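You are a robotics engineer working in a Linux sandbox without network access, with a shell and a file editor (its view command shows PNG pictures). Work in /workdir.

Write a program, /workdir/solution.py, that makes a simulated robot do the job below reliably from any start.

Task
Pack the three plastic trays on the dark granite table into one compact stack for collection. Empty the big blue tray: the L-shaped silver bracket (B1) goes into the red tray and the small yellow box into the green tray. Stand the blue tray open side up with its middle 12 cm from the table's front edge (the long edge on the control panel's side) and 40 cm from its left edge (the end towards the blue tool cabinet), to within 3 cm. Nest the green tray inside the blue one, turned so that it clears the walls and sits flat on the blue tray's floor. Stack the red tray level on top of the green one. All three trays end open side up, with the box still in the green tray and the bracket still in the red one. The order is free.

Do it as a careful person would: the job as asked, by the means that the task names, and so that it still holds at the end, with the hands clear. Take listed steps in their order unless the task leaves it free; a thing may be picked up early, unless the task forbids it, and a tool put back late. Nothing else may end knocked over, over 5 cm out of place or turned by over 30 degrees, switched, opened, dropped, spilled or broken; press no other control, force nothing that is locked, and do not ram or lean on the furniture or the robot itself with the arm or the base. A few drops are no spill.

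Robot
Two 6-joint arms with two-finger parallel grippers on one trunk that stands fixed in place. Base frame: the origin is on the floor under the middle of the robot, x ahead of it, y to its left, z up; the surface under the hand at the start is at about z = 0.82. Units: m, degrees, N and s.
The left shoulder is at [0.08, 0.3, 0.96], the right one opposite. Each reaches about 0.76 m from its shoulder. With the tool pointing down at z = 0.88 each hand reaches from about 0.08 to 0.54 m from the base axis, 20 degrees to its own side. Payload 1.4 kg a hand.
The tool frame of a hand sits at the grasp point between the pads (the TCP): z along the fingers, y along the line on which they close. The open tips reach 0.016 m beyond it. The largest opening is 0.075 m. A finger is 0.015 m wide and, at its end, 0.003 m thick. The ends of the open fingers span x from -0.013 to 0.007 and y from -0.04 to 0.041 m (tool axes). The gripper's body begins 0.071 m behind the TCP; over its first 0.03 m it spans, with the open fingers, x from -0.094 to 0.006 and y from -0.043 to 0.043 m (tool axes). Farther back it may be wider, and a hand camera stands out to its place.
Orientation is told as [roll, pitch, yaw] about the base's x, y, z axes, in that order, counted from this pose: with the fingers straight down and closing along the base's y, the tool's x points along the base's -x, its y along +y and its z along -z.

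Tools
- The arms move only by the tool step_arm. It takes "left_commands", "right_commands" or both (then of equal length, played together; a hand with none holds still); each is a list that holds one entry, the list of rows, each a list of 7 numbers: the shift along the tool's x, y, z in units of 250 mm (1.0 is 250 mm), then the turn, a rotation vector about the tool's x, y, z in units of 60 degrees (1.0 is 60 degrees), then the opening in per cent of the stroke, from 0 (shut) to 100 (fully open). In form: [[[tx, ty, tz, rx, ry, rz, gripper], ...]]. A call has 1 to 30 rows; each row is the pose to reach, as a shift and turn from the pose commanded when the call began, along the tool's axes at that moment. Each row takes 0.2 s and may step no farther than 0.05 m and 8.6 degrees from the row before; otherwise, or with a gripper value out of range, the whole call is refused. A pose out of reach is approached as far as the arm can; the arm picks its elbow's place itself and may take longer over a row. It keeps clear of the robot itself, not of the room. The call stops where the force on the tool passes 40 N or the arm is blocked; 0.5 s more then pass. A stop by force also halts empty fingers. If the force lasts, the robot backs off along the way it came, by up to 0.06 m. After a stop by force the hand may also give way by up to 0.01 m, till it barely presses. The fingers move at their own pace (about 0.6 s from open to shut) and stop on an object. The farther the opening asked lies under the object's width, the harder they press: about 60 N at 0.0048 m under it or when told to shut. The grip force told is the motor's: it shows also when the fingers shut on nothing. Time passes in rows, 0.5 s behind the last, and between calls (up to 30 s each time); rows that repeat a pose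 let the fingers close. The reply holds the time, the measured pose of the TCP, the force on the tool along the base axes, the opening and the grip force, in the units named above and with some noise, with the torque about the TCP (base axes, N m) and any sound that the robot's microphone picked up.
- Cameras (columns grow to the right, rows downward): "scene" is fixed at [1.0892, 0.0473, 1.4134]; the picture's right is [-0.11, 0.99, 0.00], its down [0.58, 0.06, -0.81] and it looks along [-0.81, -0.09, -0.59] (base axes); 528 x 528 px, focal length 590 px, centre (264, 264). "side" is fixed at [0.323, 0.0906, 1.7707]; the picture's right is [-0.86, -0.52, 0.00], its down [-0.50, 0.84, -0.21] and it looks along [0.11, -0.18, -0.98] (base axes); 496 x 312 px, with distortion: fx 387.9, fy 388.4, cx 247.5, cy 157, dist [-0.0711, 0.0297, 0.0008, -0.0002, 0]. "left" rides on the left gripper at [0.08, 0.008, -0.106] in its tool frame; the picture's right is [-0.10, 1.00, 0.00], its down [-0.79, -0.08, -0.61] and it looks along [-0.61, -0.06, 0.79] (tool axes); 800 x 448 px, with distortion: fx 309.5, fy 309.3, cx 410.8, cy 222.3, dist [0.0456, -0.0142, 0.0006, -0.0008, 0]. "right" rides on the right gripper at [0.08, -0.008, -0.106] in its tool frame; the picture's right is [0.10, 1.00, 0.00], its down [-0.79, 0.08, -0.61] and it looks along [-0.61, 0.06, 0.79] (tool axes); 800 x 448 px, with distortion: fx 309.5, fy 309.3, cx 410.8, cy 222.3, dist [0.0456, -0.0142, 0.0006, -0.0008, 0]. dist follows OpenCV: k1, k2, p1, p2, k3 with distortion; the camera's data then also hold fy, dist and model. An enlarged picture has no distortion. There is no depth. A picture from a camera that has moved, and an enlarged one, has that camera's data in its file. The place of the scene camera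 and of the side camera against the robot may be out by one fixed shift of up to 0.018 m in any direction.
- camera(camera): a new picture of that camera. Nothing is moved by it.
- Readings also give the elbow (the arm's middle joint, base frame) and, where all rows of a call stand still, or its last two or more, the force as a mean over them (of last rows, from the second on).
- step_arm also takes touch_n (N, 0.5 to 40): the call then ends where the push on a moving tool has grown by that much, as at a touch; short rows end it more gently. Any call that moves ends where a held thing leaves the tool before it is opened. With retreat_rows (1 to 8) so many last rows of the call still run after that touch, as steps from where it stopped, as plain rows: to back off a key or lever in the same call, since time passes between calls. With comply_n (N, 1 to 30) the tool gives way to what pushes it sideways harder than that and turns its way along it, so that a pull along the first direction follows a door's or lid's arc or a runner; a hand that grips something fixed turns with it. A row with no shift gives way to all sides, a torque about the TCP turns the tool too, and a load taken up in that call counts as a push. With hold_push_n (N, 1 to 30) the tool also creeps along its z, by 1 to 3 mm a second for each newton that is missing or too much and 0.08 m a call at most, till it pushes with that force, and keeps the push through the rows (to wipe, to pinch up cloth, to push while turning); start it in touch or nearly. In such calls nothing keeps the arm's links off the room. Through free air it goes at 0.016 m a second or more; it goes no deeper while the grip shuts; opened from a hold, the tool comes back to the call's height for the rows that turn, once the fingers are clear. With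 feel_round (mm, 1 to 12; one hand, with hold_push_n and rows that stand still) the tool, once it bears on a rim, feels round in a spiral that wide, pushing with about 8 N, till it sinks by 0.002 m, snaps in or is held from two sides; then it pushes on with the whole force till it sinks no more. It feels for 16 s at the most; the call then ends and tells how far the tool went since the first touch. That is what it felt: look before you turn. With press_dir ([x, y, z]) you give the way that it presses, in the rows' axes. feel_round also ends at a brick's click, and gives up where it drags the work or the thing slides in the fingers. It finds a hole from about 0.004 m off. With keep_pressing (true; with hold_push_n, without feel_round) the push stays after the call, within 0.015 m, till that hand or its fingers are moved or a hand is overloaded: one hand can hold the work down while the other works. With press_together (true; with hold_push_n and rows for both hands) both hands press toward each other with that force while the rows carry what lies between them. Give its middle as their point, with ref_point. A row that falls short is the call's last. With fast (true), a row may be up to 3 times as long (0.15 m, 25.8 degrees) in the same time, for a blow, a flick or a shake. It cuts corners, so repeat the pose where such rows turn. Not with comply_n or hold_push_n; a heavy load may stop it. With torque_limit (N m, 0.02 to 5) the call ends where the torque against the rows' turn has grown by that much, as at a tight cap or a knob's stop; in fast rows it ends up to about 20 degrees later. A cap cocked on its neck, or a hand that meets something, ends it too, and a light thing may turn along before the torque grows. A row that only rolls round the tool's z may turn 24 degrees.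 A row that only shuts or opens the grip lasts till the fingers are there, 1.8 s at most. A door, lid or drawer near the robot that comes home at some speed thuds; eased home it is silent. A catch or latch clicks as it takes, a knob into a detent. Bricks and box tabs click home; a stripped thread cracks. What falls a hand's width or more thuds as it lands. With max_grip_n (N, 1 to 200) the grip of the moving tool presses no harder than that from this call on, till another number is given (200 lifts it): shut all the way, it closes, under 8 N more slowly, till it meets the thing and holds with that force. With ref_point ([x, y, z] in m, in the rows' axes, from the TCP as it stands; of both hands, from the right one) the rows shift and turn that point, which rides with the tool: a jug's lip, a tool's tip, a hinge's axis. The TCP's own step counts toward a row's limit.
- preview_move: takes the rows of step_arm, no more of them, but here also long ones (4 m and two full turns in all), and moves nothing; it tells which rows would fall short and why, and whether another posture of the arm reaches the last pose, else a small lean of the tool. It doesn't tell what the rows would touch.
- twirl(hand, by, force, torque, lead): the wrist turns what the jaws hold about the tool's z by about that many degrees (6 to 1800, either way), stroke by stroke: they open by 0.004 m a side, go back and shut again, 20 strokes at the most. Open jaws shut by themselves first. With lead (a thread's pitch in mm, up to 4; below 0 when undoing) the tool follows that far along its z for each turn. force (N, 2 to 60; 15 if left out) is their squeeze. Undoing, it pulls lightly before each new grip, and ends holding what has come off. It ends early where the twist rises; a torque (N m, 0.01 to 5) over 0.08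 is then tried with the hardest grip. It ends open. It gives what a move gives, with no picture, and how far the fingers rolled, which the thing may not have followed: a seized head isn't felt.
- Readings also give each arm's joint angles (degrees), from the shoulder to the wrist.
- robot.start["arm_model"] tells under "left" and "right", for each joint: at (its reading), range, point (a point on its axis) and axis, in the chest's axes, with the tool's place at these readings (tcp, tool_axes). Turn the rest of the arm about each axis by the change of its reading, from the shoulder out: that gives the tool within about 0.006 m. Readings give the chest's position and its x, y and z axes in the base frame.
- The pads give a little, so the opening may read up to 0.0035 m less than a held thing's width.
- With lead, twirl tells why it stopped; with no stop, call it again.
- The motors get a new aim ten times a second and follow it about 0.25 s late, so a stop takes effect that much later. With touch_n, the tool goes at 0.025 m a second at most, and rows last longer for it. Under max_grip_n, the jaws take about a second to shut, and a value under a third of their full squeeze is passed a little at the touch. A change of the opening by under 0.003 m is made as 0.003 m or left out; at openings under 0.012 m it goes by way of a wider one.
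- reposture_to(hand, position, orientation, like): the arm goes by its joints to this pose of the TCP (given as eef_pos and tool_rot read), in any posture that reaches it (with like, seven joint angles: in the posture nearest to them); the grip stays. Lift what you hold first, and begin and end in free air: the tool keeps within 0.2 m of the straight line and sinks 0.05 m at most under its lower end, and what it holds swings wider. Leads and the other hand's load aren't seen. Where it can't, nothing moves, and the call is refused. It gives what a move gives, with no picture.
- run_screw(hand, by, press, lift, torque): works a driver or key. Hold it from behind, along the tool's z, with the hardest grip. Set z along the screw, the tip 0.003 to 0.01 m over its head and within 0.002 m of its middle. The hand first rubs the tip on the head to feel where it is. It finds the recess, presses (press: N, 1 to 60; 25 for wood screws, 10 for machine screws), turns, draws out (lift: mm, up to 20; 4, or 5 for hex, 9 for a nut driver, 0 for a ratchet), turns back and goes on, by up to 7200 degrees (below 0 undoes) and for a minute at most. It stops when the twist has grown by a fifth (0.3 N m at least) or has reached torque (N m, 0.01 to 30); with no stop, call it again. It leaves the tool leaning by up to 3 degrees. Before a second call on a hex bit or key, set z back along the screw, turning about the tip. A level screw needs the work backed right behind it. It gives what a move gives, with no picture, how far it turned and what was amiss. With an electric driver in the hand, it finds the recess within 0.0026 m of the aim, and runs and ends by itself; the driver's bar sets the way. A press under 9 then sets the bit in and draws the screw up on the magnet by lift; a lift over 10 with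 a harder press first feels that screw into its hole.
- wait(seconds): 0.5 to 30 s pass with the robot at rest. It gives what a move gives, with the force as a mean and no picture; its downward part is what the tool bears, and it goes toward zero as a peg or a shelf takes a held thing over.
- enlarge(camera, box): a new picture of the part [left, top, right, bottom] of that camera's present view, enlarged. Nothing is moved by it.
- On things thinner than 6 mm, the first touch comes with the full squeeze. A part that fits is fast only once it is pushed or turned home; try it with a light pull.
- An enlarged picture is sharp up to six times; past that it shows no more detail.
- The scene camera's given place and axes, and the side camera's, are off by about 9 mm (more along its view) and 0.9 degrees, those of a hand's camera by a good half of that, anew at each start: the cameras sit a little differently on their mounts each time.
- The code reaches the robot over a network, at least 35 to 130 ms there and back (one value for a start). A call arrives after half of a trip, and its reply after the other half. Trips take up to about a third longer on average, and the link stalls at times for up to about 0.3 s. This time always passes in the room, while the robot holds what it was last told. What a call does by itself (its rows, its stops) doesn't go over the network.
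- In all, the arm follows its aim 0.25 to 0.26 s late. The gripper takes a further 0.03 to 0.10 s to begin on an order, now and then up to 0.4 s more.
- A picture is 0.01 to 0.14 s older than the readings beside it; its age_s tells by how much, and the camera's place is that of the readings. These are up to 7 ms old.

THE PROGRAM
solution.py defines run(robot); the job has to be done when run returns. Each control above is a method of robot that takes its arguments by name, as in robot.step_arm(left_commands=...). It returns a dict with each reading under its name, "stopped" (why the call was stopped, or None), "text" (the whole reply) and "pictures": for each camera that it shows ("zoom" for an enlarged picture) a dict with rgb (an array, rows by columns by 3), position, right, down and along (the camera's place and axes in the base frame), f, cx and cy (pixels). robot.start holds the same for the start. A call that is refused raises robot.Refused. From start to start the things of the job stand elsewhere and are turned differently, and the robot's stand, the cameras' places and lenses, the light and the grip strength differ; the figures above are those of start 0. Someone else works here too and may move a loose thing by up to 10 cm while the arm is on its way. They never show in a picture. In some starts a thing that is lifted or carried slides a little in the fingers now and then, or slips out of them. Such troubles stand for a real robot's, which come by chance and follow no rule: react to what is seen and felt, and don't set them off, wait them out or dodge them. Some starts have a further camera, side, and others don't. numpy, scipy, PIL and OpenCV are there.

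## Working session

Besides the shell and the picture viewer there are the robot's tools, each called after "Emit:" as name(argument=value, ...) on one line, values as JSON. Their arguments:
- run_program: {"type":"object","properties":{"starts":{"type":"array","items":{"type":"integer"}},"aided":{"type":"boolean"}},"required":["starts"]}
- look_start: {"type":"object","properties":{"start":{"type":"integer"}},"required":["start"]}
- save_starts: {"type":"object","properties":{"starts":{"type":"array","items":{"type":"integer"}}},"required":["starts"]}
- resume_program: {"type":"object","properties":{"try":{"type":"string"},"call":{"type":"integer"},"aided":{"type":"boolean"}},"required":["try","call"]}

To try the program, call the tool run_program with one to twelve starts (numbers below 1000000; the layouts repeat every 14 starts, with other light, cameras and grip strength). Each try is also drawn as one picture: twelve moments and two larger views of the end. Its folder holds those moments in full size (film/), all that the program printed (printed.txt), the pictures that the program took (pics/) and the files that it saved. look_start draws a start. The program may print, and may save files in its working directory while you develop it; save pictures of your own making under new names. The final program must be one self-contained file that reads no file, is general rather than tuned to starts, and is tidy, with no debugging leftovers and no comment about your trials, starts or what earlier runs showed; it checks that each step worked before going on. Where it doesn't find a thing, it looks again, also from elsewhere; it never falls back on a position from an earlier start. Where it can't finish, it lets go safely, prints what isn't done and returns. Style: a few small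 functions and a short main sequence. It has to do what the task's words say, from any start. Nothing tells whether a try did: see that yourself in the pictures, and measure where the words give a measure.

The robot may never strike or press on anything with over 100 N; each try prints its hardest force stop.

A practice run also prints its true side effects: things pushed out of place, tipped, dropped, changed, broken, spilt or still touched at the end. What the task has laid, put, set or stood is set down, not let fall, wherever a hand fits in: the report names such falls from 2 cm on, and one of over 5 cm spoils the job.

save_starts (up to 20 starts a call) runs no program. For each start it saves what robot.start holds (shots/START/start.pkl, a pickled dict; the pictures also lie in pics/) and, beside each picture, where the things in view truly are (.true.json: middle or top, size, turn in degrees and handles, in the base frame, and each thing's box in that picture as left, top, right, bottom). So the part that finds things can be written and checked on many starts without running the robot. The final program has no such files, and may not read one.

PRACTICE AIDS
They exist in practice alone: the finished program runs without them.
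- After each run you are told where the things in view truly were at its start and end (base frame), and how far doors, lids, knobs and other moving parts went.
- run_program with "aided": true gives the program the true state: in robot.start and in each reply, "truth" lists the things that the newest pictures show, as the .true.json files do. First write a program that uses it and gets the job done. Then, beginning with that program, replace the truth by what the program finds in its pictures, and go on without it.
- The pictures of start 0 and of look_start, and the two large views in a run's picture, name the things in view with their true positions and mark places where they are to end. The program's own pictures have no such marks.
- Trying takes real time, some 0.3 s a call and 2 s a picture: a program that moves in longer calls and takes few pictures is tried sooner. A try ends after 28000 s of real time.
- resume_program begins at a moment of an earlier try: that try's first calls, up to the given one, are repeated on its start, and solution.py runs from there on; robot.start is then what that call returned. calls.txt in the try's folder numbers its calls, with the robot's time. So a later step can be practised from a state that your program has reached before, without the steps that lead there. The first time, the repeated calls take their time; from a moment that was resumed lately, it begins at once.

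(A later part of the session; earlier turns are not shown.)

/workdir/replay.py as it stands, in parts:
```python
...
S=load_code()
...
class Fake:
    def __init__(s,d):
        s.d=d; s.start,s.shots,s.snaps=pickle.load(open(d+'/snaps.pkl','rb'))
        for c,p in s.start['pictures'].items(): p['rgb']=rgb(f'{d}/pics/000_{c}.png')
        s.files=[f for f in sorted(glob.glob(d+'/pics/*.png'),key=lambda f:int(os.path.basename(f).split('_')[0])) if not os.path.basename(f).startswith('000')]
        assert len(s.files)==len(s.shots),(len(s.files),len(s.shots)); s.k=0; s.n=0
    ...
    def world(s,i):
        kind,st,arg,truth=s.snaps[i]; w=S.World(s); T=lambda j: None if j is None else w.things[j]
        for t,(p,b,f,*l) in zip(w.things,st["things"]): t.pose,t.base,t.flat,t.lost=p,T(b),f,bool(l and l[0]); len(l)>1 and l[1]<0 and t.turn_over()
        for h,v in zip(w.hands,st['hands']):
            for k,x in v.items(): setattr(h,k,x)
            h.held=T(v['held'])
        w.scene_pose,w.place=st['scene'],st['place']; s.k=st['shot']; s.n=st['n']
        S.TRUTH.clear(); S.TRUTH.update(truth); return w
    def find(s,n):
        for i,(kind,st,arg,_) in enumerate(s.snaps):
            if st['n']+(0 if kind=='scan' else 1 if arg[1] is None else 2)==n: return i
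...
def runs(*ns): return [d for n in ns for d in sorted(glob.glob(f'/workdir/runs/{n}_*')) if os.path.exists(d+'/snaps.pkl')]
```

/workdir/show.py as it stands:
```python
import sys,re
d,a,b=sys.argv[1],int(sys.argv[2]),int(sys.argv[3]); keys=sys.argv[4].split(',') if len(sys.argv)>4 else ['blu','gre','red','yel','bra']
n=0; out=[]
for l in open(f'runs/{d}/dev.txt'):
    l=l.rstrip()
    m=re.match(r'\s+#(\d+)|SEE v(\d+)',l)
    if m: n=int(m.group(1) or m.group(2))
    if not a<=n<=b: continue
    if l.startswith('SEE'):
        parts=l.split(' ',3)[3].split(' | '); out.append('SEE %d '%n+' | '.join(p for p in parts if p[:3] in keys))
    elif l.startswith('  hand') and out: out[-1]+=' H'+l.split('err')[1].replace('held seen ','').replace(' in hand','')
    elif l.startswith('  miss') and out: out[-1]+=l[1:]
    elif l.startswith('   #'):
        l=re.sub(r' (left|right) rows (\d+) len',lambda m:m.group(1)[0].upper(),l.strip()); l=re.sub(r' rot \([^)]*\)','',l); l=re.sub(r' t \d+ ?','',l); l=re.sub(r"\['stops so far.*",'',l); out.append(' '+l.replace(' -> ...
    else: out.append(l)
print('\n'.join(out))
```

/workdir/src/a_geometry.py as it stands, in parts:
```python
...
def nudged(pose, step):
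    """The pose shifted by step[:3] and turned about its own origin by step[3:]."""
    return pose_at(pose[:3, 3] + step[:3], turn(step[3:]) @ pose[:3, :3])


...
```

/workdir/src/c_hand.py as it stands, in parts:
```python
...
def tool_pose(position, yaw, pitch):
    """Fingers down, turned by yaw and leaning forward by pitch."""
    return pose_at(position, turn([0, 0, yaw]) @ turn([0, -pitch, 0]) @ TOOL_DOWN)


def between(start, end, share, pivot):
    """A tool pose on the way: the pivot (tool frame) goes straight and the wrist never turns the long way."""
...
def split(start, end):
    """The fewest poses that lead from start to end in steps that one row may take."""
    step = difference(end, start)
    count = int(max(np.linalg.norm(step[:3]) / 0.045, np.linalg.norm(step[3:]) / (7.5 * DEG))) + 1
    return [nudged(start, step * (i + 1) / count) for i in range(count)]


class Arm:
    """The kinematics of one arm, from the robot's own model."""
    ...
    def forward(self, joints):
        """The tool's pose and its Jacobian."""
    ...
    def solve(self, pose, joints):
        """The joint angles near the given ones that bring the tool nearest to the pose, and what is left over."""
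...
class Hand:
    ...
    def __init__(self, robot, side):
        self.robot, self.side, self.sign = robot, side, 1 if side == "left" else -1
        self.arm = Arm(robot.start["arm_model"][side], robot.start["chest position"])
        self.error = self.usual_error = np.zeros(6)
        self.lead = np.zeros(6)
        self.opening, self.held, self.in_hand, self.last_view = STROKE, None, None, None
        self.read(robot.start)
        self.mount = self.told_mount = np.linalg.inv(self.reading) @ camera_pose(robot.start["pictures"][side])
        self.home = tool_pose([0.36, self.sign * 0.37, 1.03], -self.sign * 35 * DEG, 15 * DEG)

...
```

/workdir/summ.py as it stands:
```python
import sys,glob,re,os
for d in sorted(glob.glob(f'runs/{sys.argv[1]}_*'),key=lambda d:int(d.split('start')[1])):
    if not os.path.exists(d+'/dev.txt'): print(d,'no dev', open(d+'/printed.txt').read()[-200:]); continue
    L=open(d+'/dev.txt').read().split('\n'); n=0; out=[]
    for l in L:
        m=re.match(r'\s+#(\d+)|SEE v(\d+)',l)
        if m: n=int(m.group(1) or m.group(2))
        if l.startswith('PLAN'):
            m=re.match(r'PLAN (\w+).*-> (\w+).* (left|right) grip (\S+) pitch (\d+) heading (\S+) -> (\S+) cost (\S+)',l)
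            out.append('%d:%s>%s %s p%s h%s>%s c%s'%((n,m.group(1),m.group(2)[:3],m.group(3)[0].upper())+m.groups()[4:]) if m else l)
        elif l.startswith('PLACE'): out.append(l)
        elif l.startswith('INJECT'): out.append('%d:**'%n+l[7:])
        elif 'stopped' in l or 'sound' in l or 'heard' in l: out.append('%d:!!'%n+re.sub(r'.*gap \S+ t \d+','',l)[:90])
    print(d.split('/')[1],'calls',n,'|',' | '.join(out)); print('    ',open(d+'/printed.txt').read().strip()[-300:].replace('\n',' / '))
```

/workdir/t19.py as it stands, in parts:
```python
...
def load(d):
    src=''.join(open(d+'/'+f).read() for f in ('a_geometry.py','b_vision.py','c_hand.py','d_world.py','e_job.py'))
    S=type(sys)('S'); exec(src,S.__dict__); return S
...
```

Emit:
run_program(starts=[0,1,2,3,4,5,6,8], aided=true)

```text
start 0: the program ran to its end; ended at 117 s after 61 calls; force stops 0; side effects: none; picture: runs/017_start0/film.png
truly, at the start (base frame, m): angle bracket middle [0.606, 0.075, 0.831], turned -90.0 degrees; reject tray middle [0.486, 0.229, 0.837], turned -9.0 degrees; stylus box middle [0.603, -0.015, 0.832], turned 0.0 degrees; pass tray middle [0.466, -0.227, 0.837], turned -148.0 degrees; incoming tray middle [0.573, 0.047, 0.834], turned -90.0 degrees; granite table middle [1.0, -0.43, 0.755], turned -90.0 degrees; program dial middle [0.69, -0.294, 0.852], turned to 0.0 degrees (shut 0.0, open 150.0); speed dial middle [0.69, -0.228, 0.852], turned to 75.0 degrees (shut 0.0, open 150.0); minus y key middle [0.696, -0.378, 0.847], slid to -0.0 (shut 0.0, open 0.003); minus x key middle [0.726, -0.348, 0.847], slid to -0.0 (shut 0.0, open 0.003); plus x key middle [0.726, -0.408, 0.847], slid to -0.0 (shut 0.0, open 0.003); back light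 switch middle [0.756, -0.29, 0.846], turned to -11.0 degrees (shut -11.0, open 11.0); dome light switch middle [0.756, -0.255, 0.846], turned to -11.0 degrees (shut -11.0, open 11.0); plus y key middle [0.756, -0.378, 0.847], slid to -0.0 (shut 0.0, open 0.003); ring light switch middle [0.756, -0.22, 0.846], turned to 11.0 degrees (shut -11.0, open 11.0); run key middle [0.704, -0.54, 0.847], slid to -0.0 (shut 0.0, open 0.003)
truly, at the end (base frame, m): angle bracket middle [0.564, 0.137, 0.843], turned -65.0 degrees; reject tray middle [0.486, 0.229, 0.837], turned -9.0 degrees; stylus box middle [0.584, -0.063, 0.831], turned -8.0 degrees; pass tray middle [0.466, -0.227, 0.837], turned -148.0 degrees; incoming tray middle [0.573, 0.046, 0.834], turned -90.0 degrees; granite table middle [1.0, -0.43, 0.755], turned -90.0 degrees; program dial middle [0.69, -0.294, 0.852], turned to 0.0 degrees (shut 0.0, open 150.0); minus y key middle [0.696, -0.378, 0.847], slid to -0.0 (shut 0.0, open 0.003); down key middle [0.704, -0.454, 0.847], slid to -0.0 (shut 0.0, open 0.003); speed dial middle [0.69, -0.228, 0.852], turned to 75.0 degrees (shut 0.0, open 150.0); minus x key middle [0.726, -0.348, 0.847], slid to -0.0 (shut 0.0, open 0.003); park key middle [0.704, -0.5, 0.847], slid to -0.0 (shut 0.0, open 0.003); plus x key middle [0.726, -0.408, 0.847], slid to -0.0 (shut 0.0, open 0.003); run key middle [0.704, -0.54, 0.847], slid to -0.0 (shut 0.0, open 0.003); plus y key middle [0.756, -0.378, 0.847], slid to -0.0 (shut 0.0, open 0.003); up key middle [0.751, -0.454, 0.847], slid to -0.0 (shut 0.0, open 0.003)
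truly, parts that move: program dial turns from 0 (shut) to 150 (open) degrees: 0 at the start, 0 to 0 on the way, 0 at the end; speed dial turns from 0 (shut) to 150 (open) degrees: 75 at the start, 75 to 75 on the way, 75 at the end; minus y key slides from 0 (shut) to 3 (open) mm: -0 at the start, -0 to -0 on the way, -0 at the end; minus x key slides from 0 (shut) to 3 (open) mm: -0 at the start, -0 to -0 on the way, -0 at the end; plus x key slides from 0 (shut) to 3 (open) mm: -0 at the start, -0 to -0 on the way, -0 at the end; back light switch turns from -11 (shut) to 11 (open) degrees: -11 at the start, -11 to -11 on the way, -11 at the end; dome light switch turns from -11 (shut) to 11 (open) degrees: -11 at the start, -11 to -11 on the way, -11 at the end; plus y key slides from 0 (shut) to 3 (open) mm: -0 at the start, -0 to -0 on the way, -0 at the end
The trays are stacked, with the box in the green one and the bracket in the red one.

start 1: the program ran to its end; ended at 134 s after 79 calls; force stops 1, the hardest at 40 N; side effects: none; picture: runs/017_start1/film.png
truly, at the start (base frame, m): angle bracket middle [0.579, -0.063, 0.831], turned -90.0 degrees; reject tray middle [0.52, 0.172, 0.837], turned -131.0 degrees; stylus box middle [0.576, -0.153, 0.832], turned 0.0 degrees; pass tray middle [0.449, -0.338, 0.837], turned 16.0 degrees; incoming tray middle [0.546, -0.091, 0.834], turned -90.0 degrees; granite table middle [0.95, -0.48, 0.755], turned -90.0 degrees; speed dial middle [0.64, -0.278, 0.852], turned to 75.0 degrees (shut 0.0, open 150.0); program dial middle [0.64, -0.344, 0.852], turned to 0.0 degrees (shut 0.0, open 150.0); minus y key middle [0.646, -0.428, 0.847], slid to -0.0 (shut 0.0, open 0.003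); minus x key middle [0.676, -0.398, 0.847], slid to -0.0 (shut 0.0, open 0.003); dome light switch middle [0.706, -0.305, 0.846], turned to -11.0 degrees (shut -11.0, open 11.0); back light switch middle [0.706, -0.34, 0.846], turned to -11.0 degrees (shut -11.0, open 11.0); ring light switch middle [0.706, -0.27, 0.846], turned to 11.0 degrees (shut -11.0, open 11.0); plus x key middle [0.676, -0.458, 0.847], slid to -0.0 (shut 0.0, open 0.003); down key middle [0.654, -0.504, 0.847], slid to -0.0 (shut 0.0, open 0.003); plus y key middle [0.706, -0.428, 0.847], slid to -0.0 (shut 0.0, open 0.003)
truly, at the end (base frame, m): angle bracket middle [0.587, 0.019, 0.85], turned 0.0 degrees; reject tray middle [0.52, 0.172, 0.837], turned -131.0 degrees; stylus box middle [0.542, -0.311, 0.831], turned 112.0 degrees; pass tray middle [0.449, -0.338, 0.837], turned 16.0 degrees; incoming tray middle [0.549, -0.093, 0.834], turned -90.0 degrees; granite table middle [0.95, -0.48, 0.755], turned -90.0 degrees; program dial middle [0.64, -0.344, 0.852], turned to 0.0 degrees (shut 0.0, open 150.0); speed dial middle [0.64, -0.278, 0.852], turned to 75.0 degrees (shut 0.0, open 150.0); minus y key middle [0.646, -0.428, 0.847], slid to -0.0 (shut 0.0, open 0.003); minus x key middle [0.676, -0.398, 0.847], slid to -0.0 (shut 0.0, open 0.003); down key middle [0.654, -0.504, 0.847], slid to -0.0 (shut 0.0, open 0.003); plus x key middle [0.676, -0.458, 0.847], slid to -0.0 (shut 0.0, open 0.003); back light switch middle [0.706, -0.34, 0.846], turned to -11.0 degrees (shut -11.0, open 11.0); park key middle [0.654, -0.55, 0.847], slid to -0.0 (shut 0.0, open 0.003); dome light switch middle [0.706, -0.305, 0.846], turned to -11.0 degrees (shut -11.0, open 11.0); plus y key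 middle [0.706, -0.428, 0.847], slid to -0.0 (shut 0.0, open 0.003)
truly, parts that move: speed dial turns from 0 (shut) to 150 (open) degrees: 75 at the start, 75 to 75 on the way, 75 at the end; program dial turns from 0 (shut) to 150 (open) degrees: 0 at the start, 0 to 0 on the way, 0 at the end; minus y key slides from 0 (shut) to 3 (open) mm: -0 at the start, -0 to -0 on the way, -0 at the end; minus x key slides from 0 (shut) to 3 (open) mm: -0 at the start, -0 to -0 on the way, -0 at the end; dome light switch turns from -11 (shut) to 11 (open) degrees: -11 at the start, -11 to -11 on the way, -11 at the end; back light switch turns from -11 (shut) to 11 (open) degrees: -11 at the start, -11 to -11 on the way, -11 at the end; ring light switch turns from -11 (shut) to 11 (open) degrees: 11 at the start, 11 to 11 on the way, 11 at the end; plus x key slides from 0 (shut) to 3 (open) mm: -0 at the start, -0 to -0 on the way, -0 at the end
The trays are stacked, with the box in the green one and the bracket in the red one.

start 2: the program ran to its end; ended at 148 s after 87 calls; force stops 0; side effects: none; picture: runs/017_start2/film.png
truly, at the start (base frame, m): angle bracket middle [0.622, 0.064, 0.831], turned -90.0 degrees; reject tray middle [0.524, 0.265, 0.837], turned -160.0 degrees; stylus box middle [0.619, -0.026, 0.832], turned 0.0 degrees; pass tray middle [0.531, -0.204, 0.837], turned 117.0 degrees; incoming tray middle [0.589, 0.036, 0.834], turned -90.0 degrees; granite table middle [1.0, -0.43, 0.755], turned -90.0 degrees; program dial middle [0.69, -0.294, 0.852], turned to 0.0 degrees (shut 0.0, open 150.0); speed dial middle [0.69, -0.228, 0.852], turned to 75.0 degrees (shut 0.0, open 150.0); minus y key middle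 [0.696, -0.378, 0.847], slid to -0.0 (shut 0.0, open 0.003); minus x key middle [0.726, -0.348, 0.847], slid to -0.0 (shut 0.0, open 0.003); down key middle [0.704, -0.454, 0.847], slid to -0.0 (shut 0.0, open 0.003); plus x key middle [0.726, -0.408, 0.847], slid to -0.0 (shut 0.0, open 0.003); back light switch middle [0.756, -0.29, 0.846], turned to -11.0 degrees (shut -11.0, open 11.0); dome light switch middle [0.756, -0.255, 0.846], turned to -11.0 degrees (shut -11.0, open 11.0); park key middle [0.704, -0.5, 0.847], slid to -0.0 (shut 0.0, open 0.003); plus y key middle [0.756, -0.378, 0.847], slid to -0.0 (shut 0.0, open 0.003)
truly, at the end (base frame, m): angle bracket middle [0.545, 0.245, 0.854], turned -15.0 degrees; reject tray middle [0.524, 0.265, 0.837], turned -160.0 degrees; stylus box middle [0.643, -0.127, 0.828], turned 29.0 degrees; pass tray middle [0.531, -0.204, 0.837], turned 117.0 degrees; incoming tray middle [0.589, 0.036, 0.834], turned -90.0 degrees; granite table middle [1.0, -0.43, 0.755], turned -90.0 degrees; program dial middle [0.69, -0.294, 0.852], turned to 0.0 degrees (shut 0.0, open 150.0); minus y key middle [0.696, -0.378, 0.847], slid to -0.0 (shut 0.0, open 0.003); down key middle [0.704, -0.454, 0.847], slid to -0.0 (shut 0.0, open 0.003); speed dial middle [0.69, -0.228, 0.852], turned to 75.0 degrees (shut 0.0, open 150.0); minus x key middle [0.726, -0.348, 0.847], slid to -0.0 (shut 0.0, open 0.003); plus x key middle [0.726, -0.408, 0.847], slid to -0.0 (shut 0.0, open 0.003); park key middle [0.704, -0.5, 0.847], slid to -0.0 (shut 0.0, open 0.003); run key middle [0.704, -0.54, 0.847], slid to -0.0 (shut 0.0, open 0.003); plus y key middle [0.756, -0.378, 0.847], slid to -0.0 (shut 0.0, open 0.003); up key middle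 [0.751, -0.454, 0.847], slid to -0.0 (shut 0.0, open 0.003)
truly, parts that move: program dial turns from 0 (shut) to 150 (open) degrees: 0 at the start, 0 to 0 on the way, 0 at the end; speed dial turns from 0 (shut) to 150 (open) degrees: 75 at the start, 75 to 75 on the way, 75 at the end; minus y key slides from 0 (shut) to 3 (open) mm: -0 at the start, -0 to -0 on the way, -0 at the end; minus x key slides from 0 (shut) to 3 (open) mm: -0 at the start, -0 to -0 on the way, -0 at the end; down key slides from 0 (shut) to 3 (open) mm: -0 at the start, -0 to -0 on the way, -0 at the end; plus x key slides from 0 (shut) to 3 (open) mm: -0 at the start, -0 to -0 on the way, -0 at the end; back light switch turns from -11 (shut) to 11 (open) degrees: -11 at the start, -11 to -11 on the way, -11 at the end; dome light switch turns from -11 (shut) to 11 (open) degrees: -11 at the start, -11 to -11 on the way, -11 at the end
The trays are stacked, with the box in the green one and the bracket in the red one.

start 3: the program ran to its end; ended at 151 s after 91 calls; force stops 0; side effects: none; picture: runs/017_start3/film.png
truly, at the start (base frame, m): angle bracket middle [0.624, 0.011, 0.831], turned -90.0 degrees; reject tray middle [0.493, 0.28, 0.837], turned 39.0 degrees; stylus box middle [0.621, -0.079, 0.832], turned 0.0 degrees; pass tray middle [0.487, -0.226, 0.837], turned -33.0 degrees; incoming tray middle [0.591, -0.017, 0.834], turned -90.0 degrees; granite table middle [0.95, -0.43, 0.755], turned -90.0 degrees; program dial middle [0.64, -0.294, 0.852], turned to 0.0 degrees (shut 0.0, open 150.0); speed dial middle [0.64, -0.228, 0.852], turned to 75.0 degrees (shut 0.0, open 150.0); minus y key middle [0.646, -0.378, 0.847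], slid to -0.0 (shut 0.0, open 0.003); minus x key middle [0.676, -0.348, 0.847], slid to -0.0 (shut 0.0, open 0.003); down key middle [0.654, -0.454, 0.847], slid to -0.0 (shut 0.0, open 0.003); plus x key middle [0.676, -0.408, 0.847], slid to -0.0 (shut 0.0, open 0.003); back light switch middle [0.706, -0.29, 0.846], turned to -11.0 degrees (shut -11.0, open 11.0); dome light switch middle [0.706, -0.255, 0.846], turned to -11.0 degrees (shut -11.0, open 11.0); plus y key middle [0.706, -0.378, 0.847], slid to -0.0 (shut 0.0, open 0.003); ring light switch middle [0.706, -0.22, 0.846], turned to 11.0 degrees (shut -11.0, open 11.0)
truly, at the end (base frame, m): angle bracket middle [0.477, 0.262, 0.831], turned -154.0 degrees; reject tray middle [0.492, 0.279, 0.837], turned 39.0 degrees; stylus box middle [0.529, -0.163, 0.846], turned 56.0 degrees; pass tray middle [0.487, -0.226, 0.837], turned -33.0 degrees; incoming tray middle [0.592, -0.017, 0.834], turned -90.0 degrees; granite table middle [0.95, -0.43, 0.755], turned -90.0 degrees; minus y key middle [0.646, -0.378, 0.847], slid to -0.0 (shut 0.0, open 0.003); program dial middle [0.64, -0.294, 0.852], turned to 0.0 degrees (shut 0.0, open 150.0); down key middle [0.654, -0.454, 0.847], slid to -0.0 (shut 0.0, open 0.003); speed dial middle [0.64, -0.228, 0.852], turned to 75.0 degrees (shut 0.0, open 150.0); plus x key middle [0.676, -0.408, 0.847], slid to -0.0 (shut 0.0, open 0.003); minus x key middle [0.676, -0.348, 0.847], slid to -0.0 (shut 0.0, open 0.003); park key middle [0.654, -0.5, 0.847], slid to -0.0 (shut 0.0, open 0.003); run key middle [0.654, -0.54, 0.847], slid to -0.0 (shut 0.0, open 0.003); plus y key middle [0.706, -0.378, 0.847], slid to -0.0 (shut 0.0, open 0.003); up key middle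 [0.701, -0.454, 0.847], slid to -0.0 (shut 0.0, open 0.003)
truly, parts that move: program dial turns from 0 (shut) to 150 (open) degrees: 0 at the start, 0 to 0 on the way, 0 at the end; speed dial turns from 0 (shut) to 150 (open) degrees: 75 at the start, 75 to 75 on the way, 75 at the end; minus y key slides from 0 (shut) to 3 (open) mm: -0 at the start, -0 to -0 on the way, -0 at the end; minus x key slides from 0 (shut) to 3 (open) mm: -0 at the start, -0 to -0 on the way, -0 at the end; down key slides from 0 (shut) to 3 (open) mm: -0 at the start, -0 to -0 on the way, -0 at the end; plus x key slides from 0 (shut) to 3 (open) mm: -0 at the start, -0 to -0 on the way, -0 at the end; back light switch turns from -11 (shut) to 11 (open) degrees: -11 at the start, -11 to -11 on the way, -11 at the end; dome light switch turns from -11 (shut) to 11 (open) degrees: -11 at the start, -11 to -11 on the way, -11 at the end
The trays are stacked, with the box in the green one and the bracket in the red one.

start 4: the program ran to its end; ended at 78 s after 39 calls; force stops 0; side effects: none; picture: runs/017_start4/film.png
truly, at the start (base frame, m): angle bracket middle [0.63, -0.027, 0.831], turned -90.0 degrees; reject tray middle [0.551, 0.176, 0.837], turned 65.0 degrees; stylus box middle [0.627, -0.117, 0.832], turned 0.0 degrees; pass tray middle [0.509, -0.337, 0.837], turned 38.0 degrees; incoming tray middle [0.597, -0.055, 0.834], turned -90.0 degrees; granite table middle [1.0, -0.48, 0.755], turned -90.0 degrees; speed dial middle [0.69, -0.278, 0.852], turned to 75.0 degrees (shut 0.0, open 150.0); program dial middle [0.69, -0.344, 0.852], turned to 0.0 degrees (shut 0.0, open 150.0); minus y key middle [0.696, -0.428, 0.847],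 slid to -0.0 (shut 0.0, open 0.003); minus x key middle [0.726, -0.398, 0.847], slid to -0.0 (shut 0.0, open 0.003); dome light switch middle [0.756, -0.305, 0.846], turned to -11.0 degrees (shut -11.0, open 11.0); ring light switch middle [0.756, -0.27, 0.846], turned to 11.0 degrees (shut -11.0, open 11.0); back light switch middle [0.756, -0.34, 0.846], turned to -11.0 degrees (shut -11.0, open 11.0); plus x key middle [0.726, -0.458, 0.847], slid to -0.0 (shut 0.0, open 0.003); down key middle [0.704, -0.504, 0.847], slid to -0.0 (shut 0.0, open 0.003); plus y key middle [0.756, -0.428, 0.847], slid to -0.0 (shut 0.0, open 0.003)
truly, at the end (base frame, m): angle bracket middle [0.63, -0.028, 0.831], turned -90.0 degrees; reject tray middle [0.551, 0.176, 0.837], turned 65.0 degrees; stylus box middle [0.618, -0.104, 0.835], turned -34.0 degrees; pass tray middle [0.509, -0.337, 0.837], turned 38.0 degrees; incoming tray middle [0.597, -0.055, 0.834], turned -90.0 degrees; granite table middle [1.0, -0.48, 0.755], turned -90.0 degrees; program dial middle [0.69, -0.344, 0.852], turned to 0.0 degrees (shut 0.0, open 150.0); minus y key middle [0.696, -0.428, 0.847], slid to -0.0 (shut 0.0, open 0.003); speed dial middle [0.69, -0.278, 0.852], turned to 75.0 degrees (shut 0.0, open 150.0); minus x key middle [0.726, -0.398, 0.847], slid to -0.0 (shut 0.0, open 0.003); down key middle [0.704, -0.504, 0.847], slid to -0.0 (shut 0.0, open 0.003); plus x key middle [0.726, -0.458, 0.847], slid to -0.0 (shut 0.0, open 0.003); park key middle [0.704, -0.55, 0.847], slid to -0.0 (shut 0.0, open 0.003); back light switch middle [0.756, -0.34, 0.846], turned to -11.0 degrees (shut -11.0, open 11.0); plus y key middle [0.756, -0.428, 0.847], slid to -0.0 (shut 0.0, open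 0.003); dome light switch middle [0.756, -0.305, 0.846], turned to -11.0 degrees (shut -11.0, open 11.0)
truly, parts that move: speed dial turns from 0 (shut) to 150 (open) degrees: 75 at the start, 75 to 75 on the way, 75 at the end; program dial turns from 0 (shut) to 150 (open) degrees: 0 at the start, 0 to 0 on the way, 0 at the end; minus y key slides from 0 (shut) to 3 (open) mm: -0 at the start, -0 to -0 on the way, -0 at the end; minus x key slides from 0 (shut) to 3 (open) mm: -0 at the start, -0 to -0 on the way, -0 at the end; dome light switch turns from -11 (shut) to 11 (open) degrees: -11 at the start, -11 to -11 on the way, -11 at the end; ring light switch turns from -11 (shut) to 11 (open) degrees: 11 at the start, 11 to 11 on the way, 11 at the end; back light switch turns from -11 (shut) to 11 (open) degrees: -11 at the start, -11 to -11 on the way, -11 at the end; plus x key slides from 0 (shut) to 3 (open) mm: -0 at the start, -0 to -0 on the way, -0 at the end
The trays are stacked, with the box in the green one and the bracket in the red one.

start 5: the program ran to its end; ended at 95 s after 56 calls; force stops 0; side effects: none; picture: runs/017_start5/film.png
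truly, at the start (base frame, m): angle bracket middle [0.578, 0.076, 0.831], turned -90.0 degrees; reject tray middle [0.463, 0.262, 0.837], turned -129.0 degrees; stylus box middle [0.575, -0.014, 0.832], turned 0.0 degrees; pass tray middle [0.437, -0.248, 0.837], turned -44.0 degrees; incoming tray middle [0.545, 0.048, 0.834], turned -90.0 degrees; granite table middle [0.95, -0.38, 0.755], turned -90.0 degrees; program dial middle [0.64, -0.244, 0.852], turned to 0.0 degrees (shut 0.0, open 150.0); minus y key middle [0.646, -0.328, 0.847], slid to -0.0 (shut 0.0, open 0.003); speed dial middle [0.64, -0.178, 0.852], turned to 75.0 degrees (shut 0.0, open 150.0); down key middle [0.654, -0.404, 0.847], slid to -0.0 (shut 0.0, open 0.003); minus x key middle [0.676, -0.298, 0.847], slid to -0.0 (shut 0.0, open 0.003); plus x key middle [0.676, -0.358, 0.847], slid to -0.0 (shut 0.0, open 0.003); park key middle [0.654, -0.45, 0.847], slid to -0.0 (shut 0.0, open 0.003); plus y key middle [0.706, -0.328, 0.847], slid to -0.0 (shut 0.0, open 0.003); back light switch middle [0.706, -0.24, 0.846], turned to -11.0 degrees (shut -11.0, open 11.0); run key middle [0.654, -0.49, 0.847], slid to -0.0 (shut 0.0, open 0.003)
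truly, at the end (base frame, m): angle bracket middle [0.538, 0.177, 0.827], turned -97.0 degrees; reject tray middle [0.463, 0.262, 0.837], turned -129.0 degrees; stylus box middle [0.574, 0.01, 0.832], turned -37.0 degrees; pass tray middle [0.437, -0.248, 0.837], turned -44.0 degrees; incoming tray middle [0.545, 0.048, 0.834], turned -90.0 degrees; granite table middle [0.95, -0.38, 0.755], turned -90.0 degrees; styli drawer middle [0.561, 0.156, 0.552], slid to 0.0 (shut 0.0, open 0.4); pin gauge middle [0.825, 0.221, 0.855], turned -90.0 degrees; pin gauge middle [0.825, 0.248, 0.855], turned -90.0 degrees; pin gauge middle [0.825, 0.274, 0.855], turned -90.0 degrees; pin rack middle [0.825, 0.286, 0.832], turned -90.0 degrees; round flange middle [0.825, 0.106, 0.828], turned -73.0 degrees; pin gauge middle [0.825, 0.3, 0.855], turned -90.0 degrees; pin gauge middle [0.825, 0.326, 0.855], turned -90.0 degrees; pin gauge middle [0.825, 0.352, 0.855], turned -90.0 degrees; minus y key middle [0.646, -0.328, 0.847], slid to -0.0 (shut 0.0, open 0.003)
truly, parts that move: program dial turns from 0 (shut) to 150 (open) degrees: 0 at the start, 0 to 0 on the way, 0 at the end; minus y key slides from 0 (shut) to 3 (open) mm: -0 at the start, -0 to -0 on the way, -0 at the end; speed dial turns from 0 (shut) to 150 (open) degrees: 75 at the start, 75 to 75 on the way, 75 at the end; down key slides from 0 (shut) to 3 (open) mm: -0 at the start, -0 to -0 on the way, -0 at the end; minus x key slides from 0 (shut) to 3 (open) mm: -0 at the start, -0 to -0 on the way, -0 at the end; plus x key slides from 0 (shut) to 3 (open) mm: -0 at the start, -0 to -0 on the way, -0 at the end; park key slides from 0 (shut) to 3 (open) mm: -0 at the start, -0 to -0 on the way, -0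 at the end; plus y key slides from 0 (shut) to 3 (open) mm: -0 at the start, -0 to -0 on the way, -0 at the end
The trays are stacked, with the box in the green one and the bracket in the red one.

start 6: the program ran to its end; ended at 80 s after 39 calls; force stops 0; side effects: none; picture: runs/017_start6/film.png
truly, at the start (base frame, m): angle bracket middle [0.632, -0.025, 0.831], turned -90.0 degrees; reject tray middle [0.499, 0.166, 0.837], turned 124.0 degrees; stylus box middle [0.629, -0.115, 0.832], turned 0.0 degrees; pass tray middle [0.518, -0.331, 0.837], turned 20.0 degrees; incoming tray middle [0.599, -0.053, 0.834], turned -90.0 degrees; granite table middle [0.95, -0.48, 0.755], turned -90.0 degrees; speed dial middle [0.64, -0.278, 0.852], turned to 75.0 degrees (shut 0.0, open 150.0); program dial middle [0.64, -0.344, 0.852], turned to 0.0 degrees (shut 0.0, open 150.0); minus y key middle [0.646, -0.428, 0.847], slid to -0.0 (shut 0.0, open 0.003); minus x key middle [0.676, -0.398, 0.847], slid to -0.0 (shut 0.0, open 0.003); dome light switch middle [0.706, -0.305, 0.846], turned to -11.0 degrees (shut -11.0, open 11.0); back light switch middle [0.706, -0.34, 0.846], turned to -11.0 degrees (shut -11.0, open 11.0); ring light switch middle [0.706, -0.27, 0.846], turned to 11.0 degrees (shut -11.0, open 11.0); plus x key middle [0.676, -0.458, 0.847], slid to -0.0 (shut 0.0, open 0.003); down key middle [0.654, -0.504, 0.847], slid to -0.0 (shut 0.0, open 0.003); plus y key middle [0.706, -0.428, 0.847], slid to -0.0 (shut 0.0, open 0.003)
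truly, at the end (base frame, m): angle bracket middle [0.632, -0.026, 0.831], turned -90.0 degrees; reject tray middle [0.499, 0.166, 0.837], turned 124.0 degrees; stylus box middle [0.54, -0.267, 0.863], turned -33.0 degrees; pass tray middle [0.518, -0.331, 0.837], turned 20.0 degrees; incoming tray middle [0.599, -0.053, 0.834], turned -90.0 degrees; granite table middle [0.95, -0.48, 0.755], turned -90.0 degrees; speed dial middle [0.64, -0.278, 0.852], turned to 75.0 degrees (shut 0.0, open 150.0); ring light switch middle [0.706, -0.27, 0.846], turned to 11.0 degrees (shut -11.0, open 11.0); round flange middle [0.868, 0.04, 0.828], turned -73.0 degrees; dome light switch middle [0.706, -0.305, 0.846], turned to -11.0 degrees (shut -11.0, open 11.0); program dial middle [0.64, -0.344, 0.852], turned to 0.0 degrees (shut 0.0, open 150.0); back light switch middle [0.706, -0.34, 0.846], turned to -11.0 degrees (shut -11.0, open 11.0); pin gauge middle [0.868, 0.155, 0.855], turned -90.0 degrees; pin gauge middle [0.868, 0.182, 0.855], turned -90.0 degrees; styli drawer middle [0.561, 0.056, 0.552], slid to 0.0 (shut 0.0, open 0.4); pin gauge middle [0.868, 0.208, 0.855], turned -90.0 degrees
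truly, parts that move: speed dial turns from 0 (shut) to 150 (open) degrees: 75 at the start, 75 to 75 on the way, 75 at the end; program dial turns from 0 (shut) to 150 (open) degrees: 0 at the start, 0 to 0 on the way, 0 at the end; minus y key slides from 0 (shut) to 3 (open) mm: -0 at the start, -0 to -0 on the way, -0 at the end; minus x key slides from 0 (shut) to 3 (open) mm: -0 at the start, -0 to -0 on the way, -0 at the end; dome light switch turns from -11 (shut) to 11 (open) degrees: -11 at the start, -11 to -11 on the way, -11 at the end; back light switch turns from -11 (shut) to 11 (open) degrees: -11 at the start, -11 to -11 on the way, -11 at the end; ring light switch turns from -11 (shut) to 11 (open) degrees: 11 at the start, 11 to 11 on the way, 11 at the end; plus x key slides from 0 (shut) to 3 (open) mm: -0 at the start, -0 to -0 on the way, -0 at the end
The trays are stacked, with the box in the green one and the bracket in the red one.

start 8: the program ran to its end; ended at 82 s after 40 calls; force stops 0; side effects: none; picture: runs/017_start8/film.png
truly, at the start (base frame, m): angle bracket middle [0.621, 0.002, 0.831], turned -90.0 degrees; reject tray middle [0.474, 0.158, 0.837], turned -17.0 degrees; stylus box middle [0.618, -0.088, 0.832], turned 0.0 degrees; pass tray middle [0.535, -0.336, 0.837], turned 13.0 degrees; incoming tray middle [0.588, -0.026, 0.834], turned -90.0 degrees; granite table middle [1.0, -0.48, 0.755], turned -90.0 degrees; speed dial middle [0.69, -0.278, 0.852], turned to 75.0 degrees (shut 0.0, open 150.0); program dial middle [0.69, -0.344, 0.852], turned to 0.0 degrees (shut 0.0, open 150.0); minus y key middle [0.696, -0.428, 0.847], slid to -0.0 (shut 0.0, open 0.003); minus x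 key middle [0.726, -0.398, 0.847], slid to -0.0 (shut 0.0, open 0.003); dome light switch middle [0.756, -0.305, 0.846], turned to -11.0 degrees (shut -11.0, open 11.0); ring light switch middle [0.756, -0.27, 0.846], turned to 11.0 degrees (shut -11.0, open 11.0); back light switch middle [0.756, -0.34, 0.846], turned to -11.0 degrees (shut -11.0, open 11.0); plus x key middle [0.726, -0.458, 0.847], slid to -0.0 (shut 0.0, open 0.003); down key middle [0.704, -0.504, 0.847], slid to -0.0 (shut 0.0, open 0.003); plus y key middle [0.756, -0.428, 0.847], slid to -0.0 (shut 0.0, open 0.003)
truly, at the end (base frame, m): angle bracket middle [0.621, 0.001, 0.831], turned -90.0 degrees; reject tray middle [0.474, 0.158, 0.837], turned -17.0 degrees; stylus box middle [0.551, -0.177, 0.831], turned 37.0 degrees; pass tray middle [0.535, -0.336, 0.837], turned 13.0 degrees; incoming tray middle [0.588, -0.026, 0.834], turned -90.0 degrees; granite table middle [1.0, -0.48, 0.755], turned -90.0 degrees; speed dial middle [0.69, -0.278, 0.852], turned to 75.0 degrees (shut 0.0, open 150.0); ring light switch middle [0.756, -0.27, 0.846], turned to 11.0 degrees (shut -11.0, open 11.0); round flange middle [0.908, 0.04, 0.828], turned -73.0 degrees; styli drawer middle [0.611, 0.056, 0.552], slid to 0.0 (shut 0.0, open 0.4); dome light switch middle [0.756, -0.305, 0.846], turned to -11.0 degrees (shut -11.0, open 11.0); pin gauge middle [0.908, 0.155, 0.855], turned -90.0 degrees; program dial middle [0.69, -0.344, 0.852], turned to 0.0 degrees (shut 0.0, open 150.0); pin gauge middle [0.908, 0.182, 0.855], turned -90.0 degrees; minus y key middle [0.696, -0.428, 0.847], slid to -0.0 (shut 0.0, open 0.003); pin gauge middle [0.908, 0.208, 0.855], turned -90.0 degrees
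truly, parts that move: speed dial turns from 0 (shut) to 150 (open) degrees: 75 at the start, 75 to 75 on the way, 75 at the end; program dial turns from 0 (shut) to 150 (open) degrees: 0 at the start, 0 to 0 on the way, 0 at the end; minus y key slides from 0 (shut) to 3 (open) mm: -0 at the start, -0 to -0 on the way, -0 at the end; minus x key slides from 0 (shut) to 3 (open) mm: -0 at the start, -0 to -0 on the way, -0 at the end; dome light switch turns from -11 (shut) to 11 (open) degrees: -11 at the start, -11 to -11 on the way, -11 at the end; ring light switch turns from -11 (shut) to 11 (open) degrees: 11 at the start, 11 to 11 on the way, 11 at the end; back light switch turns from -11 (shut) to 11 (open) degrees: -11 at the start, -11 to -11 on the way, -11 at the end; plus x key slides from 0 (shut) to 3 (open) mm: -0 at the start, -0 to -0 on the way, -0 at the end
The trays are stacked, with the box in the green one and the bracket in the red one.
```

```bash
cd /workdir && python summ.py 017 | grep -v "The trays" | cut -c1-700; python show.py 017_start1 0 200 xx | grep -B6 -A3 "stopped" | cut -c1-220
```

```text
017_start0 calls 61 | PLACE (513,4,820) 89.9 (3,4) | 12:yellow>gre R p45 h-1>32 c18.3 | 27:**drop stylus box 90 [0.82, 0.842] | 27:**views stylus box 27 | 37:bracket>red L p45 h-0>-9 c19.0 | 53:**drop angle bracket 90 [0.82, 0.866] | 53:**views angle bracket 53
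017_start1 calls 79 | PLACE (460,-45,820) 89.9 (0,5) | 12:yellow>gre R p25 h-0>-28 c13.1 | 27:**drop stylus box 0 [0.82, 0.836] | 29:yellow>gre R p35 h8>-28 c18.9 | 44:**drop stylus box 90 [0.82, 0.842] | 44:**views stylus box 44 | 54:bracket>red L p45 h0>-42 c22.9 | 71:**drop angle bracket 90 [0.82, 0.88] | 71:**views angle bracket 71 | 77:!! stopped in row 4 (left hand): the force on the tool passed its limit at 40 N (the reading
017_start2 calls 87 | PLACE (511,1,820) 89.8 (1,1) | 12:yellow>gre R p45 h0>27 c18.7 | 34:**drop stylus box 180 [0.82, 0.836] | 36:yellow>gre R p35 h11>27 c16.1 | 51:**drop stylus box 0 [0.82, 0.836] | 53:yellow>gre R p45 h29>27 c13.8 | 63:bracket>red L p45 h0>20 c19.5 | 79:**drop angle bracket 90 [0.824, 0.884] | 79:**views angle bracket 79
017_start3 calls 91 | PLACE (462,4,820) 90.0 (2,4) | 12:yellow>gre R p35 h-0>12 c17.0 | 27:**drop stylus box 44 [0.82, 0.873] | 27:**views stylus box 27 | 38:bracket>red L p45 h0>-51 c22.7 | 55:**drop angle bracket 180 [0.824, 0.839] | 58:bracket>red L p5 h32>-6 c9.7 | 73:**drop angle bracket 180 [0.824, 0.839] | 76:bracket>red L p5 h29>-6 c9.6 | 91:**drop angle bracket 180 [0.824, 0.839]
017_start4 calls 39 | PLACE (514,-50,820) 90.2 (4,0) | 12:yellow>gre R p35 h0>-7 c19.4 | 29:**drop stylus box 90 [0.824, 0.846] | 29:**views stylus box 29 | PLAN bracket none
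017_start5 calls 56 | PLACE (461,54,820) 90.2 (1,4) | 12:yellow>gre R p35 h1>1 c15.9 | 28:**drop stylus box 180 [0.824, 0.84] | PLAN yellow box none | 32:bracket>red L p35 h0>6 c14.9 | 48:**drop angle bracket 180 [0.82, 0.835] | 50:bracket>red L p15 h-6>-39 c9.8
017_start6 calls 39 | PLACE (463,-47,820) 89.8 (3,3) | 12:yellow>gre R p35 h-0>-26 c17.6 | 27:**drop stylus box 0 [0.855, 0.871] | 27:**views stylus box 27 | 37:bracket>red R p45 h-0>33 c24.2
017_start8 calls 40 | PLACE (513,-44,820) 90.1 (3,6) | 12:yellow>gre R p35 h-0>14 c17.4 | 28:**drop stylus box 90 [0.82, 0.842] | 28:**views stylus box 28 | 38:bracket>red L p45 h0>-106 c24.2
INJECT views angle bracket 71
SEE 72 
 #73L 344 g100(549,84,998) F (6,-3,3) 72.9 miss (0,-2,4)
SEE 74  H (5,11,-14) (4,4,-3)
 #75L 82 g100(585,12,982) F (-10,6,-3) 72.9 miss (-29,22,-6)
SEE 76  H (3,7,-11) (2,4,-3)
 #77L 58 g100(545,-1,898) F (-8,4,-8) 72.9stopped in row 4 (left hand): the force on the tool passed its limit at 40 N (the readings are from after the stop); the commanded pose is now the measured one  miss (-10,105,-85
SEE 78  H (-7,4,-18) (7,4,-3)
 #79L 434 g100(366,368,1047) F (-3,-2,-2) 72.9  miss (-1,2,-1)
```

```bash
cd /workdir && grep -E "^   #(73|75|77) " runs/017_start1/dev.txt | cut -c1-200; cat > t20.py <<'E'
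from replay import *
D=np.pi/180
f=Fake('runs/017_start1'); i=f.find(74); w=f.world(i); kind,st,arg,tr=f.snaps[i]
w=f.world(i+1); h=w.hands[0]; arm=h.arm
print(tr['angle bracket'])
P=np.array([.554,-.006,.873])+[0,0,0]
for n in (74,76,78):
    k=f.find(n); w=f.world(k); h=w.hands[0]
    q,e=arm.solve(h.reading,arm.rest); print(n,(q/D).round(),e,h.reading[:3,3].round(3))
w=f.world(f.find(76)); h=w.hands[0]; q=arm.solve(h.reading,arm.rest)[0]
a=h.pose; b=S.tool_pose([.555,-.106,.973],-20*D,30*D)
for s in np.linspace(0,1,11):
    q,e=arm.solve(S.nudged(S.between(a,b,s,np.zeros(3)),-h.error),q)
    print((q/D).round(),'%.4f'%e,(arm.forward(q)[0][:3,3]*1000).round())
E
python t20.py
```

```text
   #73 left rows 20 len 344 g100 -> (549,84,998) rot (-6,-35,-14) F (6,-3,3) gap 72.9 t 124  
   #75 left rows 8 len 82 g100 -> (585,12,982) rot (-5,-40,-14) F (-10,6,-3) gap 72.9 t 127  
   #77 left rows 9 len 58 g100 -> (545,-1,898) rot (0,-27,-18) F (-8,4,-8) gap 72.9 t 129 stopped in row 4 (left hand): the force on the tool passed its limit at 40 N (the readings are from after the 
{'name': 'angle bracket', 'centre': [0.587, 0.019, 0.85], 'size': [0.06, 0.046, 0.015], 'yaw': 0.0, 'tilt': 90, 'foot_top_z': [0.82, 0.88]}
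74 [23. 38. 55. 52. 89.  7.] 6.638461219685742e-05 [0.549 0.084 0.998]
76 [29. 57. 26. 57. 95. 11.] 6.15896246055213e-05 [0.585 0.012 0.982]
78 [33. 64. 27. 63. 97. 14.] 4.930319352766595e-05 [ 0.545 -0.001  0.898]
[29. 57. 26. 57. 95. 11.] 0.0001 [585.  12. 981.]
[31. 62. 15. 63. 96. 12.] 0.0019 [581.  -0. 982.]
[32. 64. 13. 64. 97. 13.] 0.0057 [575. -12. 981.]
[33. 63. 15. 62. 97. 15.] 0.0097 [570. -24. 981.]
[35. 65. 10. 64. 98. 15.] 0.0140 [564. -35. 980.]
[36. 57. 27. 56. 99. 16.] 0.0207 [556. -44. 977.]
[36. 57. 27. 56. 99. 16.] 0.0283 [556. -44. 977.]
[36. 57. 27. 56. 99. 16.] 0.0392 [556. -44. 977.]
[36. 57. 27. 56. 99. 16.] 0.0514 [556. -44. 977.]
[36. 57. 27. 56. 99. 16.] 0.0640 [556. -44. 977.]
[36. 57. 27. 56. 99. 16.] 0.0770 [556. -44. 977.]
```

```bash
cd /workdir && export OMP_NUM_THREADS=1 && cat > t21.py <<'E'
from replay import *
import re
from scipy.spatial.transform import Rotation as R
D=np.pi/180; out=[]
for d in runs('009','010','014','016','017'):
    st,sh,sn=pickle.load(open(d+'/snaps.pkl','rb'))
    arms={s:S.Arm(st['arm_model'][s],st['chest position']) for s in('left','right')}
    m=[]
    for kind,s,arg,tr in sn:
        for side,h in zip(arms,s['hands']):
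            q,e=arms[side].solve(h['reading'],arms[side].rest); m.append((q[2]/D,q[3]/D,s['n']))
    m=np.array(m); out.append('%s %.0f@%d w%.0f'%(d.split('/')[-1].replace('start',''),m[:,0].min(),m[m[:,0].argmin(),2],m[:,1].max()))
print(' | '.join(out))
E
python t21.py; sed -n 73,79p runs/017_start1/calls.txt
```

```text
009_10 49@13 w81 | 009_11 52@33 w80 | 009_12 47@116 w79 | 009_13 48@109 w80 | 009_2 45@86 w82 | 009_3 41@90 w81 | 009_4 42@87 w83 | 009_5 47@85 w81 | 009_6 42@40 w81 | 009_7 61@27 w78 | 009_8 42@86 w82 | 009_9 47@35 w83 | 010_14 46@94 w82 | 010_15 52@42 w78 | 010_16 48@137 w81 | 010_17 37@96 w81 | 010_18 42@45 w82 | 010_19 48@93 w80 | 010_20 36@138 w82 | 010_7 53@43 w79 | 014_21 53@129 w78 | 014_22 45@97 w81 | 014_23 50@45 w84 | 014_24 50@15 w80 | 014_25 42@122 w79 | 014_26 37@68 w79 | 014_27 44@15 w80 | 014_28 47@115 w81 | 014_29 49@128 w79 | 014_30 45@95 w81 | 014_31 34@95 w82 | 014_7 52@127 w78 | 016_29 17@81 w84 | 016_32 43@111 w83 | 016_33 50@114 w80 | 016_34 49@37 w81 | 016_35 44@192 w78 | 016_36 47@93 w81 | 016_37 40@62 w81 | 016_38 59@121 w80 | 017_0 16@57 w80 | 017_1 26@75 w80 | 017_2 17@83 w80 | 017_3 38@31 w81 | 017_4 16@33 w82 | 017_5 45@15 w80 | 017_6 19@31 w80 | 017_8 16@32 w80
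73 124.4 s step_arm
74 124.4 s camera
75 126.8 s step_arm
76 126.9 s camera
77 128.6 s step_arm
78 128.6 s camera
79 134.2 s step_arm
```

```bash
cd /workdir && python - <<'E'
import cv2,glob,numpy as np
rows=[]
for d,n in (('0',53),('1',71),('2',79),('3',27)):
    fs=[f for f in sorted(glob.glob(f'runs/017_start{d}/pics/*.png')) if n-3<=int(f.split('/')[-1].split('_')[0])<=n+7 and 'scene' not in f]
    print(d,[f.split('/')[-1] for f in fs])
    ims=[]
    for f in fs[:6]:
        if 'zoom' in f and ims and len(ims)>1: pass
        im=cv2.imread(f); 
        if 'zoom' not in f: im=im[:300,130:670]
        s=220/im.shape[0]; im=cv2.resize(im,None,fx=s,fy=s,interpolation=cv2.INTER_AREA); ims.append(im)
    r=np.hstack(ims); c=np.zeros((220,2000,3),np.uint8); c[:,:min(2000,r.shape[1])]=r[:,:2000]; rows.append(c)
cv2.imwrite('m.png',np.vstack(rows))
E
```

```text
0 ['050_left.png', '052_left.png']
1 ['069_left.png', '071_left.png']
2 ['079_left.png', '081_left.png', '083_left.png']
3 ['029_right.png', '030_zoom.png', '034_zoom.png']
```

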